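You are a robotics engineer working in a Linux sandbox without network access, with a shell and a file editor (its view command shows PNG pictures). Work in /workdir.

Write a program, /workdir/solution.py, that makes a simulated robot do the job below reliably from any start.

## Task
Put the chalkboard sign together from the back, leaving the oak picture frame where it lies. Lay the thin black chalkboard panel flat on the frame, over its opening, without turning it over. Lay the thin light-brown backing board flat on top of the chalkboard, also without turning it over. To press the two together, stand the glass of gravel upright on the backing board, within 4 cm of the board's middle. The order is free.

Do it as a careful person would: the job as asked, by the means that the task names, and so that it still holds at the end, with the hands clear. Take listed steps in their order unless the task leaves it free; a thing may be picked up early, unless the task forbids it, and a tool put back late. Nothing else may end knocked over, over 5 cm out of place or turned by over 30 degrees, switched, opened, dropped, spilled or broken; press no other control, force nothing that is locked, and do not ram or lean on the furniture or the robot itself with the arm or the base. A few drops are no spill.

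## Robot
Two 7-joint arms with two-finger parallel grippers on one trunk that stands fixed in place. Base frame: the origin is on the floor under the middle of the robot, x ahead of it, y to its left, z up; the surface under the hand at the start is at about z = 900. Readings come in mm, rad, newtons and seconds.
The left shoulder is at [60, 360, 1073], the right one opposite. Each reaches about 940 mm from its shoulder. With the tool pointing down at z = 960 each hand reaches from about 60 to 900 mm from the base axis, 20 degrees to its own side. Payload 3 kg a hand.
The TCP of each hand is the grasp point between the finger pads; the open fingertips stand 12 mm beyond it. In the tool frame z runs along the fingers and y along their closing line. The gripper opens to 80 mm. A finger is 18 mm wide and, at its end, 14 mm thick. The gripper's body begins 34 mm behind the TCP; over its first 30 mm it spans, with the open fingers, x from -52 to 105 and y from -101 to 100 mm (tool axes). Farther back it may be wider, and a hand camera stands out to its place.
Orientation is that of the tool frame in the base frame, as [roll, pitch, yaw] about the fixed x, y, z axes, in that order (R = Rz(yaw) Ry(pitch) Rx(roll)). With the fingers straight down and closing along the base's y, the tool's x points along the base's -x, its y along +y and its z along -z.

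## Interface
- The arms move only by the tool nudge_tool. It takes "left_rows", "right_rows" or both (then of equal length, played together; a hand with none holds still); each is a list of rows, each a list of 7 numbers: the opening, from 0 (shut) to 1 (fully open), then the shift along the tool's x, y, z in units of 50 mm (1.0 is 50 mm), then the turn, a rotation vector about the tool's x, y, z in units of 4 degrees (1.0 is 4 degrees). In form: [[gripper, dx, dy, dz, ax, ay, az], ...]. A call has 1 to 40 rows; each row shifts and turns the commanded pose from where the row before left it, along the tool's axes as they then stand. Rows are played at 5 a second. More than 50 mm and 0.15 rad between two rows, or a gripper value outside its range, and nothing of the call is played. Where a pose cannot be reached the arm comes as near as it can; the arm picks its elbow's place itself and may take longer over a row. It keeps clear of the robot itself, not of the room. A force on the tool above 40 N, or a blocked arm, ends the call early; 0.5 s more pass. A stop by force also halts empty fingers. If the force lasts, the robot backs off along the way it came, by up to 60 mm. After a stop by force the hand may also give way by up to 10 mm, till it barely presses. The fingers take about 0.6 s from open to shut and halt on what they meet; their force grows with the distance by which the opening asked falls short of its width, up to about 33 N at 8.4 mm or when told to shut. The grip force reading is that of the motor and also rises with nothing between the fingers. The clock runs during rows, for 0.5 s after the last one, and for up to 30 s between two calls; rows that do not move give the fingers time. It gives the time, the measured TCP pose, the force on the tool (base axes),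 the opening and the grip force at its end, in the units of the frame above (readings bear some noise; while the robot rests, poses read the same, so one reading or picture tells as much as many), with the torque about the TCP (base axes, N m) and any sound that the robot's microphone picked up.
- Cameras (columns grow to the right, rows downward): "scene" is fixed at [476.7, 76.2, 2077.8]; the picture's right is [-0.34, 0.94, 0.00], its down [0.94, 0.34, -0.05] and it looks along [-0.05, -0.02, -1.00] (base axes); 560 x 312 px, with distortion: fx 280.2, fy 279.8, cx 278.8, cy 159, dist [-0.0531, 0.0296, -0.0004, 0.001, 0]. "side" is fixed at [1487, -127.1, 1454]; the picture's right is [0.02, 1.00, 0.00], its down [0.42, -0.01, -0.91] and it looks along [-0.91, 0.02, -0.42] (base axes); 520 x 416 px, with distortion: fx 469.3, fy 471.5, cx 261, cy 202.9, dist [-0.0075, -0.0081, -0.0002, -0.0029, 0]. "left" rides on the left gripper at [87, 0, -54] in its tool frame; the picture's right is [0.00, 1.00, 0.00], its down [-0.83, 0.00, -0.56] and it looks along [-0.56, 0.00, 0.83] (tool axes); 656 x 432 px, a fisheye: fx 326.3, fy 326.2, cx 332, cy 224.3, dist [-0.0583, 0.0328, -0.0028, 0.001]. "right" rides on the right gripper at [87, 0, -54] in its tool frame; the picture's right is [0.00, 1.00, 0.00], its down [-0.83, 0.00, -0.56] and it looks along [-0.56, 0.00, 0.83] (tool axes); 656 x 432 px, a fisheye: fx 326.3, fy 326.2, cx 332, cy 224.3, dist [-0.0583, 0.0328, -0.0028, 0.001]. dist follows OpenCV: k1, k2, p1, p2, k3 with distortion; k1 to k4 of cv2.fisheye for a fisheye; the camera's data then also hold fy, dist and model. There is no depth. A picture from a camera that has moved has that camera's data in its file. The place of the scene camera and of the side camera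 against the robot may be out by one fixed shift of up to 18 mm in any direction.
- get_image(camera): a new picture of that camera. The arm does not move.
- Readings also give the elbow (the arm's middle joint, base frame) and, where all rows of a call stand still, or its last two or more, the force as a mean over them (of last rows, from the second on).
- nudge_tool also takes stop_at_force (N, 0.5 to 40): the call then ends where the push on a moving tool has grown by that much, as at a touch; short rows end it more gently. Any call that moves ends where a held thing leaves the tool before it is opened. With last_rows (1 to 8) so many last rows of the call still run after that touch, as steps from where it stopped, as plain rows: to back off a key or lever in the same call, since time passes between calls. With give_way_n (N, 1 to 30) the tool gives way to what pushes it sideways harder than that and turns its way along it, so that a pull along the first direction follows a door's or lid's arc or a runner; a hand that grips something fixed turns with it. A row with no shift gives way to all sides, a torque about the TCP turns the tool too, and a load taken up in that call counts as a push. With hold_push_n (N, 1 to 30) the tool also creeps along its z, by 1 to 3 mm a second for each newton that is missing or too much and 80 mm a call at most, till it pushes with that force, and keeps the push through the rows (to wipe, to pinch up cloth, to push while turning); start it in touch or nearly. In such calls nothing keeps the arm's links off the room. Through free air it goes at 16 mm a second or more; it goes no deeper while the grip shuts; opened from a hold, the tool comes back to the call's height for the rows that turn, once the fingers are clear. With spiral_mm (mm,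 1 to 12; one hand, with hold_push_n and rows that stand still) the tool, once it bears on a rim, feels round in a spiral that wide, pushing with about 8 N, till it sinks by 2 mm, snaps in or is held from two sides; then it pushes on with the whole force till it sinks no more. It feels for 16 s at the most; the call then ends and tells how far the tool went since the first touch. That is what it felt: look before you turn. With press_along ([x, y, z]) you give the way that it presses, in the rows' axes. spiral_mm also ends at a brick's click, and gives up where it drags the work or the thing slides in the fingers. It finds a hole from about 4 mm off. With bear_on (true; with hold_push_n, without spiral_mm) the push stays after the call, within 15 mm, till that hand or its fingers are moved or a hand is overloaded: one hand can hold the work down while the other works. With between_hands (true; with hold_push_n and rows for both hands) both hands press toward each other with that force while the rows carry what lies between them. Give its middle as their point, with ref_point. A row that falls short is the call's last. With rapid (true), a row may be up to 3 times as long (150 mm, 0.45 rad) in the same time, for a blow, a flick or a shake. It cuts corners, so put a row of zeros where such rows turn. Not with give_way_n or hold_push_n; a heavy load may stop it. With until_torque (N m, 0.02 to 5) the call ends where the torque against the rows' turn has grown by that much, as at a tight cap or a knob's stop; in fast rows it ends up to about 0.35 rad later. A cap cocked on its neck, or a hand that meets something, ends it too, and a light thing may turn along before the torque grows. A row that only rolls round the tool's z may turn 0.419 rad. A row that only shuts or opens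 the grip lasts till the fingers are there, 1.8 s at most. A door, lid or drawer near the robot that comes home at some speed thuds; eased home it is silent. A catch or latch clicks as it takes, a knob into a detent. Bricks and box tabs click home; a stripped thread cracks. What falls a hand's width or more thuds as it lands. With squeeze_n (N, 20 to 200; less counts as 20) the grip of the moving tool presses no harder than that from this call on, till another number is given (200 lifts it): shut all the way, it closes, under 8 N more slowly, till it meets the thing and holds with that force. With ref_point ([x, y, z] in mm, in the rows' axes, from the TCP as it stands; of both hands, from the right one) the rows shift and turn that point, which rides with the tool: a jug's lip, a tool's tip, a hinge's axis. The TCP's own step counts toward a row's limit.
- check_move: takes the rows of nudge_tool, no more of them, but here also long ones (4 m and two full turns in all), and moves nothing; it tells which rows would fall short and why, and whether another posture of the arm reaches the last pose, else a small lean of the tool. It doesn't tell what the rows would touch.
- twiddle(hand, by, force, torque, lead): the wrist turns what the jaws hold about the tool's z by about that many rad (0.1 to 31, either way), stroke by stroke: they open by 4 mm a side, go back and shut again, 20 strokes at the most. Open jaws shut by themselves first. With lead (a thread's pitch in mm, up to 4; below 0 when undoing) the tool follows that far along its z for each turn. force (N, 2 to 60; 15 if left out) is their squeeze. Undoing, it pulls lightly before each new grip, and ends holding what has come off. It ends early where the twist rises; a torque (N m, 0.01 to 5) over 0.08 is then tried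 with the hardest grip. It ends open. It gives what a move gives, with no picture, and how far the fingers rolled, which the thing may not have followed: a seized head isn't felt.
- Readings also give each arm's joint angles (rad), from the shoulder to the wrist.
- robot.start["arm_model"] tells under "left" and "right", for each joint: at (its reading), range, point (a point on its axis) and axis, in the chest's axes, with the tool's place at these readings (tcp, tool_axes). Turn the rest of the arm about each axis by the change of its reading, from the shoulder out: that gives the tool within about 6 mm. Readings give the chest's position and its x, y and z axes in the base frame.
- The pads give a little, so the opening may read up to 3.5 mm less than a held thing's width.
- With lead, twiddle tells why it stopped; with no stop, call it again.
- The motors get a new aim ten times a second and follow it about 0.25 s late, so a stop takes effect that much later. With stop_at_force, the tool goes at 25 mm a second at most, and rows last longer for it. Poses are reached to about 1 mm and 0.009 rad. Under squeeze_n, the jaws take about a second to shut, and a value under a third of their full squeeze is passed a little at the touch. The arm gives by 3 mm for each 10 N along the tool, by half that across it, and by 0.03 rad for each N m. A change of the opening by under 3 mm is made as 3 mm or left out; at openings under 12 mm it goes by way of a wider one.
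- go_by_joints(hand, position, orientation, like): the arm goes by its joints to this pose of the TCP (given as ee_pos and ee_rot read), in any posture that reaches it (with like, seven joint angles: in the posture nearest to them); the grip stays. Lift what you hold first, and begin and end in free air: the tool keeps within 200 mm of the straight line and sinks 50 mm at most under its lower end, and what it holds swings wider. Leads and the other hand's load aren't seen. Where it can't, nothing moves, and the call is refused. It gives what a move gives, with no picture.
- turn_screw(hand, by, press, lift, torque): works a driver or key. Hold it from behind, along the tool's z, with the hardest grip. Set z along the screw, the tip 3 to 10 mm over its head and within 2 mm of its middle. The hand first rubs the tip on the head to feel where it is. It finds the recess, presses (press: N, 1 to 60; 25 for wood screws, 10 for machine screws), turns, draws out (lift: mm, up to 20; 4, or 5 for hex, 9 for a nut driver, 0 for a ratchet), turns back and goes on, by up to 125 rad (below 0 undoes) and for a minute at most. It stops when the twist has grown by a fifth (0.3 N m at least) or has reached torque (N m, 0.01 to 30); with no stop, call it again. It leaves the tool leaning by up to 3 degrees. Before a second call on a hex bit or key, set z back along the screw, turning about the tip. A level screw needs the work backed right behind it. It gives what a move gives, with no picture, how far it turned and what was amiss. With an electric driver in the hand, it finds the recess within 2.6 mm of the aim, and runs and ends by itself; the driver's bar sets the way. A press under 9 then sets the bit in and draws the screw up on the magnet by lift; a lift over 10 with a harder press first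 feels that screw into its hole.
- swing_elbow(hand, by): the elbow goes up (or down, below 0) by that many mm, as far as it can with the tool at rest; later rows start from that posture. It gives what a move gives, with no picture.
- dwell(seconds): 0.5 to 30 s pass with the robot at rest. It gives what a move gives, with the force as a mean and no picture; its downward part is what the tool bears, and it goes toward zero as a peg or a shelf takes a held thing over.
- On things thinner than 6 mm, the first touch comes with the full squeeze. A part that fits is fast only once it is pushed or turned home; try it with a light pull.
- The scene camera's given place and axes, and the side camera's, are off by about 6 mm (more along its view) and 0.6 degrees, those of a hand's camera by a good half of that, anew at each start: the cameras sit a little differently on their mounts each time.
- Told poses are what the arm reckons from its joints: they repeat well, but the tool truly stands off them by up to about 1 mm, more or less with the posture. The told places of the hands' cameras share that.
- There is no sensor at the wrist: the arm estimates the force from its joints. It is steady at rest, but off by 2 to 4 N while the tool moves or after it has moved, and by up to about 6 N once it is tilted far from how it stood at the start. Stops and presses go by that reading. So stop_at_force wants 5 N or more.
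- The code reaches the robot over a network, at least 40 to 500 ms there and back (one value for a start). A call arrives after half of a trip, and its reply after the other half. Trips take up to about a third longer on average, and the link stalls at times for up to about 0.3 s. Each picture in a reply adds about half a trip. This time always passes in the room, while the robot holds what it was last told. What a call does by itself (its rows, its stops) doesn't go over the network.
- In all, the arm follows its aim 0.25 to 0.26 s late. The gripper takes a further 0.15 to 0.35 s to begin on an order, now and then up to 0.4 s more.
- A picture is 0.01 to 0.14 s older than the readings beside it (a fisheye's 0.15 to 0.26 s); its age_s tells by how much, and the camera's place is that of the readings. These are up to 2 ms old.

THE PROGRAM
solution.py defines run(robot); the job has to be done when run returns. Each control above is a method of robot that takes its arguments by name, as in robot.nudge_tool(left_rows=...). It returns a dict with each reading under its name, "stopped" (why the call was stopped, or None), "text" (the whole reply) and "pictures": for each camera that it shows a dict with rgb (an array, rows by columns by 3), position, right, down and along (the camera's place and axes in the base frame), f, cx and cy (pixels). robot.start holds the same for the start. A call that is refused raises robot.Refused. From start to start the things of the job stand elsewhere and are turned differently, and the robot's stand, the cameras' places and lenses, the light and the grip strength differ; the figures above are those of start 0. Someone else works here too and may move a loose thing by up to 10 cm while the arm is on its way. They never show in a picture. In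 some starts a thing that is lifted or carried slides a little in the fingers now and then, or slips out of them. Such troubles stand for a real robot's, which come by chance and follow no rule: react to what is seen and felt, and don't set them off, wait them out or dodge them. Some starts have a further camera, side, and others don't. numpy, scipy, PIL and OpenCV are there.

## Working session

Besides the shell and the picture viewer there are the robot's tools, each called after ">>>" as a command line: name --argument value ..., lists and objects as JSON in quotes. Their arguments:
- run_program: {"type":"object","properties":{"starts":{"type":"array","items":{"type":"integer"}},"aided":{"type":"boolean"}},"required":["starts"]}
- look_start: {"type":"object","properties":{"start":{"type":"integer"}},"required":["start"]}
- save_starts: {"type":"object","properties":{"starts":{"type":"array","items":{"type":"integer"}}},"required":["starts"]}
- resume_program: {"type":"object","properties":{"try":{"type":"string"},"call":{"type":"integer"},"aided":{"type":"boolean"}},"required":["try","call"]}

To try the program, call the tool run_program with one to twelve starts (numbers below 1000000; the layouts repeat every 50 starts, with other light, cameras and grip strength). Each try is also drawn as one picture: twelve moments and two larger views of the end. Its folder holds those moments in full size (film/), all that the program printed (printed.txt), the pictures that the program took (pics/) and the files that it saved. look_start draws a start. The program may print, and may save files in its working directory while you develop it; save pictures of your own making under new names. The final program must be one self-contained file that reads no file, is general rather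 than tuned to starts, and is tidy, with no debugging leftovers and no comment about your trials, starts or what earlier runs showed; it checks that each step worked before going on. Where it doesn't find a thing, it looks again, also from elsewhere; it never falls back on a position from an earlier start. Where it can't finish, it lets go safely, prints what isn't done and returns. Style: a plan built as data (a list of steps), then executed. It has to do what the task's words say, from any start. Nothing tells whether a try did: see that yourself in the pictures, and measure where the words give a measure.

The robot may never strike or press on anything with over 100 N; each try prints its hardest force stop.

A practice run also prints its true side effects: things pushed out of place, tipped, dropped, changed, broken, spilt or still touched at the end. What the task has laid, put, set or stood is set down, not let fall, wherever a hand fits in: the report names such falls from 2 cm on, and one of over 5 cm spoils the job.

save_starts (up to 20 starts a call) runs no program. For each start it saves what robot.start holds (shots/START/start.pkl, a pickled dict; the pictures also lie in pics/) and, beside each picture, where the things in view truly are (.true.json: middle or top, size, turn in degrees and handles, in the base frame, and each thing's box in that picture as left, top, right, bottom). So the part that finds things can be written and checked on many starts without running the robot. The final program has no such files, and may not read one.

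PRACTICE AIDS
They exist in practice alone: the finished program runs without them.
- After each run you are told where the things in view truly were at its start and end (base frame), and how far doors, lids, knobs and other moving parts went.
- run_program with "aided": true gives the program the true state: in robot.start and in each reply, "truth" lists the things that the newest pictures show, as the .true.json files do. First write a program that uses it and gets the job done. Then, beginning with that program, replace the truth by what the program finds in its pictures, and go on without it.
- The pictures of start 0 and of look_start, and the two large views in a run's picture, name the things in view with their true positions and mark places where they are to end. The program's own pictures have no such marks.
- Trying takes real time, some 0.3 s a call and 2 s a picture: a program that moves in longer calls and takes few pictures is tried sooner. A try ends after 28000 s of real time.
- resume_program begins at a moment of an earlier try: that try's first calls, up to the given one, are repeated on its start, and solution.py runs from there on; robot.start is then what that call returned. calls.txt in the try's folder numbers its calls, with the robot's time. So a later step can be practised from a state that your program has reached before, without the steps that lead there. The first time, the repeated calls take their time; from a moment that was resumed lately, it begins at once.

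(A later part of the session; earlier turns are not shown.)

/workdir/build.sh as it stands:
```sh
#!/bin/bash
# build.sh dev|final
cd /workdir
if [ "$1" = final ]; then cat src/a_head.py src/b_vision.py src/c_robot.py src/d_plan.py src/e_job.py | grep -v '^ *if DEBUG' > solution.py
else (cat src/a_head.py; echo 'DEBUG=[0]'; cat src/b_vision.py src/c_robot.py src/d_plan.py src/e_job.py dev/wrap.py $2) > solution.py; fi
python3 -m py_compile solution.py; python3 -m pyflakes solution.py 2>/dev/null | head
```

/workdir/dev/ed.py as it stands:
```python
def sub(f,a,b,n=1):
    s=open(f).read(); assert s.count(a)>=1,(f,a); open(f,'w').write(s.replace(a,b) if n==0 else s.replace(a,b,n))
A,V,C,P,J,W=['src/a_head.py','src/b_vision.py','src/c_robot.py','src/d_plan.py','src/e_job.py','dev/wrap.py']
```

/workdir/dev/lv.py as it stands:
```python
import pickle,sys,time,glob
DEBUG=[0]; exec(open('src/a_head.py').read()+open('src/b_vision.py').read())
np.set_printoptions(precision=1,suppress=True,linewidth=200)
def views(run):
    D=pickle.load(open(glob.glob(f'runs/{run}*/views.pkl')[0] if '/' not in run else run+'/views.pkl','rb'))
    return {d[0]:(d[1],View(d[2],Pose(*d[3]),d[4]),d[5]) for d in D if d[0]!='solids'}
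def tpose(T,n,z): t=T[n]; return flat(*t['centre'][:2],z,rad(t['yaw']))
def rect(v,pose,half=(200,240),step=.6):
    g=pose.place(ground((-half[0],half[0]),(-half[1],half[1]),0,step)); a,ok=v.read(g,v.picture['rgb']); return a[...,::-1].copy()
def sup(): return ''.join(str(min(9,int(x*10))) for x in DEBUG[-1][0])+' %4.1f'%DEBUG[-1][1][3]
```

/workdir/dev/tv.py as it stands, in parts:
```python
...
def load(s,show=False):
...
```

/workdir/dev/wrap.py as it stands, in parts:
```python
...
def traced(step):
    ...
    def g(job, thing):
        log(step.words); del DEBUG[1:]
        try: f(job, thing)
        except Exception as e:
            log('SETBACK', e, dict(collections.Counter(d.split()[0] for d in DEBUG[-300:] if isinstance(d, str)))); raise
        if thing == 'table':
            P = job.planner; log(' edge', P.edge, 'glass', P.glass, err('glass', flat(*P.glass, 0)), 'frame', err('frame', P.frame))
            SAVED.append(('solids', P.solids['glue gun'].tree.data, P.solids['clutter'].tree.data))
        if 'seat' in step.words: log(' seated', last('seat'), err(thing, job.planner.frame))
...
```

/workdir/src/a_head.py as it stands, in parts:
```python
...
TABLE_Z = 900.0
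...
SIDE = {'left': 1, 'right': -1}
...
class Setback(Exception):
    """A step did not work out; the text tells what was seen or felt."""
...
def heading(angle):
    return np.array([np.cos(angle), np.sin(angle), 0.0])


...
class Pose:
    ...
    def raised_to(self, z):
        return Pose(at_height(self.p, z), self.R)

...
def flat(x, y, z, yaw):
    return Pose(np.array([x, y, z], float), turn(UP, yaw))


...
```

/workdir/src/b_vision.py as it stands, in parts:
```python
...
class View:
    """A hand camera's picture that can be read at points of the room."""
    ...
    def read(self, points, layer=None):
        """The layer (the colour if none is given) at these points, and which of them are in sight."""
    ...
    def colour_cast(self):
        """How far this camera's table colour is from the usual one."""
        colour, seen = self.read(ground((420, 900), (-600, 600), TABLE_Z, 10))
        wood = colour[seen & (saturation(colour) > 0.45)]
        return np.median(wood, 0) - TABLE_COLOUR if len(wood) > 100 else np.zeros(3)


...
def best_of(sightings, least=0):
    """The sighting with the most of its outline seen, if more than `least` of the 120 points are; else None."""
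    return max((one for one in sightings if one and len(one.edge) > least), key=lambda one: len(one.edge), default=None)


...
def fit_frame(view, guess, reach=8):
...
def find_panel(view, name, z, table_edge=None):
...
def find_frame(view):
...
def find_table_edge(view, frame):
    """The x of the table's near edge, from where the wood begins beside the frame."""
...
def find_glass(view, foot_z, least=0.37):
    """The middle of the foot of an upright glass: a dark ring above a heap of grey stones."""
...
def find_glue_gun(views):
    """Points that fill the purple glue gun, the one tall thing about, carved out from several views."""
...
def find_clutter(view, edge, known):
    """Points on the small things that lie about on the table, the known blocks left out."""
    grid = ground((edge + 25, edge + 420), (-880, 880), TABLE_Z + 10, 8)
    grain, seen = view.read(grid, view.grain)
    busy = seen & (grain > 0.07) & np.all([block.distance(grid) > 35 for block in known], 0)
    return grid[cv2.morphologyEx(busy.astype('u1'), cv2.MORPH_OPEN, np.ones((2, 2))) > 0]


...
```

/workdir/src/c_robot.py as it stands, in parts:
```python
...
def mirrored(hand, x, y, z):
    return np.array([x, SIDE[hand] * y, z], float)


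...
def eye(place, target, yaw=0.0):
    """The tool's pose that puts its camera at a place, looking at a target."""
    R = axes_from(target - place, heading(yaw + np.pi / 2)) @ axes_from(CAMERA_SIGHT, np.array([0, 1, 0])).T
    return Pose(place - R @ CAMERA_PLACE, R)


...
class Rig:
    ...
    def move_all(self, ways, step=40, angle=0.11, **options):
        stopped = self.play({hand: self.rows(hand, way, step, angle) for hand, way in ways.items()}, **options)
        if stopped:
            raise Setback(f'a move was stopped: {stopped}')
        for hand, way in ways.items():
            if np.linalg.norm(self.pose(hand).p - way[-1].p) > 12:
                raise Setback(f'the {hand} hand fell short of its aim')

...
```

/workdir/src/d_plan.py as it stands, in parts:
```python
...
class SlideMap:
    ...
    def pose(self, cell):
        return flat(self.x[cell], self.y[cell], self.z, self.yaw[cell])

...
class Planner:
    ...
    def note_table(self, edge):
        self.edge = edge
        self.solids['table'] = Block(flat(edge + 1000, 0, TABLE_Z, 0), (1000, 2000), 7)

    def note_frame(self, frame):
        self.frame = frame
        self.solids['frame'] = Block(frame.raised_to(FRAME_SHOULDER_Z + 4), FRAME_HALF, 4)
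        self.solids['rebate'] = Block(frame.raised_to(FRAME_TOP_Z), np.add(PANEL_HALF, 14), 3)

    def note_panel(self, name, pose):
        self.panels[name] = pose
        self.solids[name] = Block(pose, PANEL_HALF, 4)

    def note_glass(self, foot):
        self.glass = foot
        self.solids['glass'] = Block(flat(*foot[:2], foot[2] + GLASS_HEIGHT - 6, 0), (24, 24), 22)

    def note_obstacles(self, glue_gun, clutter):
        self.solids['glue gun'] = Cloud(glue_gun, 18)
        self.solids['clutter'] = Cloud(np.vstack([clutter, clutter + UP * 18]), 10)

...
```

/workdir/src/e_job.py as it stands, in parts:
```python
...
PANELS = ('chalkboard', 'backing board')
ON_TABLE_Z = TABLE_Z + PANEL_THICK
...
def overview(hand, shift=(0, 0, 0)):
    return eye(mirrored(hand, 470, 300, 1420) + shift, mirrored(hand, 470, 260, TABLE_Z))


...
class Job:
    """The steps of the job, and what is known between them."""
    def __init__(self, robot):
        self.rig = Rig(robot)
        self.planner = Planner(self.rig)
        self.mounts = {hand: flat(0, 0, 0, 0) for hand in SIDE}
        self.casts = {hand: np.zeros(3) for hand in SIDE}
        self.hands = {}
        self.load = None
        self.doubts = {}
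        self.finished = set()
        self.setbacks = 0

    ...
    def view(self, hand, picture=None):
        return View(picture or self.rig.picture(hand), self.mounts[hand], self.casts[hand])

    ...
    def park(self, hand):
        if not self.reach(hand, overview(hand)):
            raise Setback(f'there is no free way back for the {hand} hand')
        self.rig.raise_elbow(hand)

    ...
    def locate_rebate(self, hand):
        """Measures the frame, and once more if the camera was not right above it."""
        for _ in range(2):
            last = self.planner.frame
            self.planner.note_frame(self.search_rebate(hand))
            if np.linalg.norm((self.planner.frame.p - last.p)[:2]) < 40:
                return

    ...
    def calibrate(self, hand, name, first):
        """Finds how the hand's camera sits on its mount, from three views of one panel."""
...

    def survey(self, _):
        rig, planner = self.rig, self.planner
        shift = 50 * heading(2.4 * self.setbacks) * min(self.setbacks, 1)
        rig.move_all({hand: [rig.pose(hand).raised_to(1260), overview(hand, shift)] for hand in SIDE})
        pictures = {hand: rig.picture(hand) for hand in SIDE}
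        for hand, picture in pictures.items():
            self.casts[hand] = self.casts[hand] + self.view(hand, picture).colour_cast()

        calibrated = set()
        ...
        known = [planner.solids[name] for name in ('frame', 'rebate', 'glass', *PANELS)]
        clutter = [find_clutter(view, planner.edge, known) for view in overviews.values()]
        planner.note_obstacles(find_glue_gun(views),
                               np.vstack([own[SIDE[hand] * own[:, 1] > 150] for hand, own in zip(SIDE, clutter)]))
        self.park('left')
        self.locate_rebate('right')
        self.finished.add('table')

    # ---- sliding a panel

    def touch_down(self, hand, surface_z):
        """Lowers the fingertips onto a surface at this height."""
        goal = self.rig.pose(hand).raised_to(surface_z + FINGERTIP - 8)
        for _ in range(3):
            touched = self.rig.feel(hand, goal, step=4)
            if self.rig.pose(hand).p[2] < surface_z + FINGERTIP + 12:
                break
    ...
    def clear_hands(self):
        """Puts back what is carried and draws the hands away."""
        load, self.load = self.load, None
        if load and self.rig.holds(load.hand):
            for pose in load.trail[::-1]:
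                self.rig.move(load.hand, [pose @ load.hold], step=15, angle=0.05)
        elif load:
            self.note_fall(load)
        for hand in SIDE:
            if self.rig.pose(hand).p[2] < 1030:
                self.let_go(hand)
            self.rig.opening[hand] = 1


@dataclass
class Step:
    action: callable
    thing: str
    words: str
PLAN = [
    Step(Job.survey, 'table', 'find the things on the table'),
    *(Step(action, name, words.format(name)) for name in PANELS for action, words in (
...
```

>>> run_program --starts '[72,74,75,78]' --aided true

```text
start 72: the program ran to its end; ended at 322 s after 176 calls; force stops 0; side effects: none; picture: runs/020_start72/film.png
truly, at the start (base frame, mm): chalkboard panel middle [420.0, 410.0, 901.0], turned 0.0 degrees; oak picture frame middle [480.0, 0.0, 921.0], turned 0.0 degrees; backing board middle [420.0, -400.0, 901.0], turned -180.0 degrees; glass of gravel middle [762.0, 106.0, 950.0], turned 117.0 degrees; cordless glue gun middle [743.0, 293.0, 1025.0], turned -14.0 degrees; cotton rag middle [617.0, -472.0, 907.0], its own corners [[573.0, -385.0, 907.0], [582.0, -588.0, 909.0], [694.0, -560.0, 901.0], [643.0, -358.0, 901.0]], 44% lying open; glue gun switch middle [704.0, 329.0, 1088.0], slid to 11.0 (shut 0.0, open 11.0); glue gun trigger middle [721.0, 298.0, 1038.0], slid to -0.0 (shut 0.0, open 14.0); battery pack middle [696.0, 304.0, 923.0], turned -14.0 degrees; lettering sheet middle [805.0, -462.0, 900.0], its own corners [[669.0, -349.0, 900.0], [662.0, -565.0, 900.0], [941.0, -574.0, 900.0], [948.0, -359.0, 900.0]], 100% lying open; chalk marker middle [639.0, -670.0, 908.0], turned 2.0 degrees; masking tape middle [550.0, -695.0, 912.0], turned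 -70.0 degrees; pencil middle [665.0, -685.0, 904.0], turned 86.0 degrees; staple gun lever middle [932.0, -346.0, 911.0], turned to -0.0 degrees (shut 0.0, open 25.0); silk dahlia middle [744.0, -690.0, 921.0], turned -70.0 degrees
truly, at the end (base frame, mm): chalkboard panel middle [480.0, 0.0, 938.0], turned 0.0 degrees; oak picture frame middle [480.0, 0.0, 921.0], turned 0.0 degrees; backing board middle [433.0, -275.0, 927.0], turned -178.0 degrees; glass of gravel middle [762.0, 106.0, 950.0], turned 117.0 degrees; glue gun switch middle [704.0, 329.0, 1088.0], slid to 11.0 (shut 0.0, open 11.0); cotton rag middle [617.0, -472.0, 907.0], its own corners [[573.0, -385.0, 907.0], [582.0, -588.0, 909.0], [694.0, -560.0, 901.0], [643.0, -358.0, 901.0]], 44% lying open; cordless glue gun middle [743.0, 293.0, 1025.0], turned -14.0 degrees; glue gun trigger middle [721.0, 298.0, 1038.0], slid to -0.0 (shut 0.0, open 14.0)
truly, parts that move: glue gun switch slides from 0 (shut) to 11 (open) mm: 11 at the start, 11 to 11 on the way, 11 at the end; glue gun trigger slides from 0 (shut) to 14 (open) mm: -0 at the start, -0 to -0 on the way, -0 at the end; staple gun lever turns from 0 (shut) to 25 (open) degrees: -0 at the start, -0 to -0 on the way, -0 at the end
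Could not pick up the chalkboard: forced
Could not lay the backing board on the frame: forced
Could not slide the backing board to the table's edge: the backing board was not found
Could not slide the backing board to the table's edge: the backing board was not found
Could not slide the backing board to the table's edge: the backing board was not found
Could not slide the backing board to the table's edge: the backing board was not found
Not done: slide the backing board to the table's edge; pick up the backing board; lay the backing board on the frame; seat the backing board in the rebate; pick up the glass; stand the glass on the backing board; check the sign

start 74: the program ran to its end; ended at 340 s after 187 calls; force stops 0; side effects: none; picture: runs/020_start74/film.png
truly, at the start (base frame, mm): chalkboard panel middle [370.0, 360.0, 901.0], turned 0.0 degrees; oak picture frame middle [430.0, -50.0, 921.0], turned 0.0 degrees; backing board middle [376.0, -462.0, 901.0], turned 1.0 degrees; glass of gravel middle [847.0, -91.0, 950.0], turned 128.0 degrees; cordless glue gun middle [693.0, 243.0, 1025.0], turned -14.0 degrees; glue gun switch middle [654.0, 279.0, 1088.0], slid to 11.0 (shut 0.0, open 11.0); glue gun trigger middle [671.0, 248.0, 1038.0], slid to -0.0 (shut 0.0, open 14.0); cotton rag middle [567.0, -522.0, 907.0], its own corners [[523.0, -435.0, 907.0], [532.0, -638.0, 909.0], [644.0, -610.0, 901.0], [593.0, -408.0, 901.0]], 44% lying open; battery pack middle [646.0, 254.0, 923.0], turned -14.0 degrees; lettering sheet middle [755.0, -512.0, 900.0], its own corners [[619.0, -399.0, 900.0], [612.0, -615.0, 900.0], [891.0, -624.0, 900.0], [898.0, -409.0, 900.0]], 100% lying open; chalk marker middle [589.0, -720.0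, 908.0], turned 2.0 degrees; masking tape middle [500.0, -745.0, 912.0], turned -70.0 degrees
truly, at the end (base frame, mm): chalkboard panel middle [430.0, -49.0, 938.0], turned 0.0 degrees; oak picture frame middle [430.0, -50.0, 921.0], turned 0.0 degrees; backing board middle [432.0, -263.0, 936.0], turned 7.0 degrees; glass of gravel middle [847.0, -91.0, 950.0], turned 128.0 degrees; glue gun switch middle [654.0, 279.0, 1088.0], slid to 11.0 (shut 0.0, open 11.0); cordless glue gun middle [693.0, 243.0, 1025.0], turned -14.0 degrees; cotton rag middle [567.0, -522.0, 907.0], its own corners [[523.0, -435.0, 907.0], [532.0, -638.0, 909.0], [644.0, -610.0, 901.0], [593.0, -408.0, 901.0]], 44% lying open; glue gun trigger middle [671.0, 248.0, 1038.0], slid to -0.0 (shut 0.0, open 14.0)
truly, parts that move: glue gun switch slides from 0 (shut) to 11 (open) mm: 11 at the start, 11 to 11 on the way, 11 at the end; glue gun trigger slides from 0 (shut) to 14 (open) mm: -0 at the start, -0 to -0 on the way, -0 at the end
Could not pick up the chalkboard: forced
Could not lay the backing board on the frame: forced
Could not slide the backing board to the table's edge: the backing board was not found
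Could not slide the backing board to the table's edge: the backing board was not found
Could not slide the backing board to the table's edge: the backing board was not found
Could not slide the backing board to the table's edge: the backing board was not found
Not done: slide the backing board to the table's edge; pick up the backing board; lay the backing board on the frame; seat the backing board in the rebate; pick up the glass; stand the glass on the backing board; check the sign

start 75: the program ran to its end; ended at 399 s after 204 calls; force stops 0; side effects: backing is still touched; picture: runs/020_start75/film.png
truly, at the start (base frame, mm): chalkboard panel middle [534.0, 416.0, 901.0], turned -170.0 degrees; oak picture frame middle [580.0, 0.0, 921.0], turned 0.0 degrees; backing board middle [520.0, -400.0, 901.0], turned 180.0 degrees; glass of gravel middle [832.0, 9.0, 950.0], turned 32.0 degrees; cordless glue gun middle [843.0, 292.0, 1025.0], turned -14.0 degrees; glue gun trigger middle [821.0, 298.0, 1038.0], slid to -0.0 (shut 0.0, open 14.0); cotton rag middle [717.0, -472.0, 907.0], its own corners [[673.0, -385.0, 907.0], [682.0, -588.0, 909.0], [794.0, -560.0, 901.0], [743.0, -358.0, 901.0]], 44% lying open; battery pack middle [796.0, 304.0, 923.0], turned -14.0 degrees; lettering sheet middle [905.0, -462.0, 900.0], its own corners [[769.0, -350.0, 900.0], [762.0, -565.0, 900.0], [1041.0, -575.0, 900.0], [1048.0, -359.0, 900.0]], 100% lying open; chalk marker middle [739.0, -671.0, 908.0], turned 2.0 degrees; masking tape middle [650.0, -695.0, 912.0], turned -70.0 degrees
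truly, at the end (base frame, mm): chalkboard panel middle [580.0, 1.0, 938.0], turned 180.0 degrees; oak picture frame middle [580.0, 0.0, 921.0], turned 0.0 degrees; backing board middle [483.0, -106.0, 1009.0], turned 176.0 degrees; glass of gravel middle [832.0, 9.0, 950.0], turned 32.0 degrees; cotton rag middle [717.0, -472.0, 907.0], its own corners [[673.0, -385.0, 907.0], [682.0, -588.0, 909.0], [794.0, -560.0, 901.0], [743.0, -358.0, 901.0]], 44% lying open; cordless glue gun middle [843.0, 292.0, 1025.0], turned -14.0 degrees; glue gun trigger middle [821.0, 298.0, 1038.0], slid to -0.0 (shut 0.0, open 14.0)
truly, parts that move: glue gun trigger slides from 0 (shut) to 14 (open) mm: -0 at the start, -0 to -0 on the way, -0 at the end; glue gun switch slides from 0 (shut) to 11 (open) mm: 11 at the start, 11 to 11 on the way, 11 at the end
Could not find the things on the table: the frame was not found
Could not find the things on the table: the frame was not found
Could not pick up the chalkboard: forced
Could not lay the backing board on the frame: forced
Could not slide the backing board to the table's edge: the backing board was not found
Could not slide the backing board to the table's edge: the backing board was not found
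Not done: slide the backing board to the table's edge; pick up the backing board; lay the backing board on the frame; seat the backing board in the rebate; pick up the glass; stand the glass on the backing board; check the sign

start 78: the program ran to its end; ended at 481 s after 265 calls; force stops 0; side effects: none; picture: runs/020_start78/film.png
truly, at the start (base frame, mm): chalkboard panel middle [420.0, 410.0, 901.0], turned 0.0 degrees; oak picture frame middle [480.0, 0.0, 921.0], turned 0.0 degrees; backing board middle [420.0, -400.0, 901.0], turned 180.0 degrees; glass of gravel middle [789.0, -276.0, 950.0], turned -100.0 degrees; cotton rag middle [617.0, -472.0, 907.0], its own corners [[573.0, -385.0, 907.0], [582.0, -588.0, 909.0], [694.0, -560.0, 901.0], [643.0, -358.0, 901.0]], 44% lying open; cordless glue gun middle [743.0, 292.0, 1025.0], turned -14.0 degrees; glue gun switch middle [704.0, 329.0, 1088.0], slid to 11.0 (shut 0.0, open 11.0); glue gun trigger middle [721.0, 298.0, 1038.0], slid to -0.0 (shut 0.0, open 14.0); masking tape middle [550.0, -695.0, 912.0], turned -70.0 degrees; chalk marker middle [639.0, -670.0, 908.0], turned 2.0 degrees; battery pack middle [696.0, 304.0, 923.0], turned -14.0 degrees
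truly, at the end (base frame, mm): chalkboard panel middle [480.0, 0.0, 938.0], turned 0.0 degrees; oak picture frame middle [480.0, 0.0, 921.0], turned 0.0 degrees; backing board middle [480.0, -1.0, 940.0], turned 180.0 degrees; glass of gravel middle [480.0, 0.0, 991.0], turned -100.0 degrees; glue gun switch middle [704.0, 329.0, 1088.0], slid to 11.0 (shut 0.0, open 11.0); cordless glue gun middle [743.0, 292.0, 1025.0], turned -14.0 degrees; glue gun trigger middle [721.0, 298.0, 1038.0], slid to -0.0 (shut 0.0, open 14.0); battery pack middle [696.0, 304.0, 923.0], turned -14.0 degrees
truly, parts that move: glue gun switch slides from 0 (shut) to 11 (open) mm: 11 at the start, 11 to 11 on the way, 11 at the end; glue gun trigger slides from 0 (shut) to 14 (open) mm: -0 at the start, -0 to -0 on the way, -0 at the end; staple gun lever turns from 0 (shut) to 25 (open) degrees: -0 at the start, -0 to -0 on the way, -0 at the end
Could not slide the chalkboard to the table's edge: the chalkboard is not seen where it was
Could not pick up the chalkboard: forced
Could not lay the backing board on the frame: forced
Could not stand the glass on the backing board: forced
The sign is put together and the glass stands on it.
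```

```bash
cd /workdir; tail -12 runs/020_start75/log.txt | cut -c1-200; head -12 runs/020_start75/log.txt | cut -c1-200; cat > /tmp/v1.py <<'EOF'
exec(open('dev/lv.py').read())
D=pickle.load(open('runs/020_start75/views.pkl','rb'))
for d in D[:32]:
    if d[0]=='solids': break
    if d[0]<0 or 1:
        v=View(d[2],Pose(*d[3]),d[4]); 
        if abs(v.camera.p[2]-1410)>15: continue
        tp=flat(580,0,921,0); r=fit_frame(v,tp); s=sup(); f=find_frame(v)
        print(d[0],d[1],v.camera.p,r and (len(r.edge),r.pose.p-tp.p),s,f and len(f.edge))
EOF
python3 /tmp/v1.py
```

```text
189  370  pinched 0 0 20 1.7 40.2
194  377  hold (np.float64(3.8), (0, 103), 'err [-0.8 -3.4] 0.2 | z 1059.0 tilt 0') || expected err [-1.7 -0.1] 0.1 | 
194  377 lay the backing board on the frame
197  381  frame left [578.2   1.2] -0.1 9998 err [-1.8  1.2] -0.1 | z 921.0 tilt 0
200  388 FORCED DROP backing board [ 473.8 -185.3 1061.1]
203  397 SETBACK forced {'reach': 15}
204  399  holds False 8.5 4.6
204  399 slide the backing board to the table's edge
204  399 SETBACK the backing board was not found {'reach': 15, 'other': 30}
204  399 slide the backing board to the table's edge
204  399 SETBACK the backing board was not found {'reach': 15, 'other': 30}
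204  399 cpu 36
  0    0 find the things on the table
 11   17  mount left [-1.5 -1.1  6.9] [-0.4 -0.1  0. ]
 17   27  mount right [-3.9 -2.6  4. ] [ 0.   0.3 -0.2]
 22   34 SETBACK the frame was not found {}
 22   34 find the things on the table
 33   51  mount left [-1.3 -1.7  7.1] [-0.4 -0.1  0.1]
 39   62  mount right [-4.  -2.4  4.2] [ 0.1  0.3 -0.2]
 44   69 SETBACK the frame was not found {}
 44   69 find the things on the table
 55   87  mount left [-1.3 -1.1  7. ] [-0.4 -0.1  0.1]
 61   99  mount right [-4.1 -2.5  4.1] [ 0.1  0.3 -0.2]
 70  112  frame right [579.7  -0.2] 0.2 9959 err [-0.3 -0.2] 0.2 | z 921.0 tilt 0
-2 left [ 469.2  299.7 1420.5] (64, array([-1.9,  0.2,  0. ])) 2099  2.1 62
-1 right [ 471.2 -299.6 1419.1] (62, array([3.2, 4.8, 0. ])) 2099  0.8 63
-2 left [ 469.2  299.7 1420.5] None 1055  1.3 None
-1 right [ 471.2 -299.6 1419.1] (62, array([3.1, 4.8, 0. ])) 2089  0.8 62
-2 left [ 469.3  297.7 1413.6] (62, array([-4.9,  4.4,  0. ])) 0099  3.9 None
-1 right [ 471.2 -299.6 1419.1] (62, array([3.1, 4.8, 0. ])) 2089  0.8 62
-2 left [ 469.3  297.7 1413.6] (62, array([-4.9,  4.4,  0. ])) 0099  3.9 None
-1 right [ 469.3 -303.2 1414.5] (60, array([-1.1,  1.6,  0. ])) 2089 -0.4 None
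-2 left [ 433.8  330.6 1414.5] (52, array([-9. ,  5.9,  0. ])) 0096  1.5 None
-1 right [ 432.9 -269.9 1415.5] (61, array([-0.9,  1. ,  0. ])) 2089 -0.2 61
-2 left [ 433.8  330.6 1414.5] (52, array([-9.,  6.,  0.])) 0096  1.5 None
-1 right [ 432.9 -269.9 1415.5] (61, array([-0.9,  1. ,  0. ])) 2089 -0.2 61
-2 left [ 433.3  330.9 1414.1] (51, array([-9.1,  6.2,  0. ])) 0096  1.5 None
-1 right [ 432.9 -269.9 1415.5] (61, array([-0.9,  1. ,  0. ])) 2089 -0.2 61
-2 left [ 433.3  330.9 1414.1] (51, array([-9.1,  6.2,  0. ])) 0096  1.5 None
-1 right [ 433.  -270.  1415.3] (60, array([-1.1,  1.1,  0. ])) 2089 -0.3 None
-2 left [ 473.3  249.4 1413.8] (52, array([-8.6,  1.9,  0. ])) 0097  0.6 None
-1 right [ 473.7 -352.2 1413.6] (64, array([-1.2,  3.2,  0. ])) 3089 -0.4 67
-2 left [ 473.3  249.4 1413.8] (53, array([-8.6,  1.9,  0. ])) 0097  0.6 None
-1 right [ 473.7 -352.2 1413.6] (64, array([-1.2,  3.2,  0. ])) 3089 -0.4 67
```

```bash
cd /workdir; cat > /tmp/e6.py <<'EOF'
exec(open('dev/ed.py').read())
s=open(J).read()
a=s.index("    def survey(self, _):"); b=s.index("    # ---- sliding a panel")
s=s[:a]+'''    def survey_panels(self, _):
        """Takes an overview with each hand, gives each panel to the hand on its side and calibrates the cameras."""
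        rig = self.rig
        shift = 50 * heading(2.4 * self.setbacks) * min(self.setbacks, 1)
        rig.move_all({hand: [rig.pose(hand).raised_to(1260), overview(hand, shift)] for hand in SIDE})
        self.overviews = {hand: rig.picture(hand) for hand in SIDE}
        for hand, picture in self.overviews.items():
            self.casts[hand] = self.casts[hand] + self.view(hand, picture).colour_cast()
        self.hands = {}
        for name in PANELS:
            for hand, picture in self.overviews.items():
                sighting = find_panel(self.view(hand, picture), name, ON_TABLE_Z)
                if sighting and SIDE[hand] * sighting.pose.p[1] > 0:
                    break
            else:
                raise Setback(f'the {name} was not found')
            self.planner.note_panel(name, sighting.pose)
            if hand not in self.hands.values():
                self.calibrate(hand, name, sighting)
            self.hands[name] = hand

    def survey_table(self, _):
        """Finds the glass, the frame, the table's edge and what must not be touched."""
        rig, planner = self.rig, self.planner
        rig.move_all({hand: [eye(mirrored(hand, 560, 220, 1400), mirrored(hand, 780, 120, TABLE_Z))] for hand in SIDE})
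        overviews = [self.view(hand, self.overviews[hand]) for hand in SIDE]
        views = [*map(self.view, SIDE), *overviews]
        glass = next((foot for foot in (find_glass(view, TABLE_Z) for view in views) if foot is not None), None)
        if glass is None:
            raise Setback('the glass was not found')
        planner.note_glass(glass)
        glimpse = best_of(map(find_frame, overviews))
        between_panels = flat(*np.mean([panel.p for panel in planner.panels.values()], 0), 0)
        planner.note_frame(glimpse.pose if glimpse else between_panels)
        self.park('left')
        self.locate_rebate('right')
        edges = list(filter(None, (find_table_edge(view, planner.frame) for view in overviews)))
        if not edges:
            raise Setback("the table's edge was not found")
        planner.note_table(min(edges))
        known = [planner.solids[name] for name in ('frame', 'rebate', 'glass', *PANELS)]
        clutter = [find_clutter(view, planner.edge, known) for view in overviews]
        clutter = np.vstack([points[side * points[:, 1] > 150] for side, points in zip(SIDE.values(), clutter)])
        planner.note_obstacles(find_glue_gun(views), clutter)
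        self.finished.add('table')

'''+s[b:]
open(J,'w').write(s)
sub(J,"        self.hands = {}\n        self.load = None","        self.overviews = {}\n        self.hands = {}\n        self.load = None")
sub(J,"    Step(Job.survey, 'table', 'find the things on the table'),","    Step(Job.survey_panels, 'table', 'find the two panels'),\n    Step(Job.survey_table, 'table', 'find the other things on the table'),")
sub(J,'''            self.rig.opening[hand] = 1


@dataclass
class Step''','''            self.rig.opening[hand] = 1
        for hand in sorted(SIDE, key=lambda hand: -self.rig.pose(hand).p[2]):
            self.park(hand)


@dataclass
class Step''')
sub(W,"if thing == 'table':","if 'other things' in step.words:")
EOF
python3 /tmp/e6.py; ./build.sh dev
```

```text
(no output)
```

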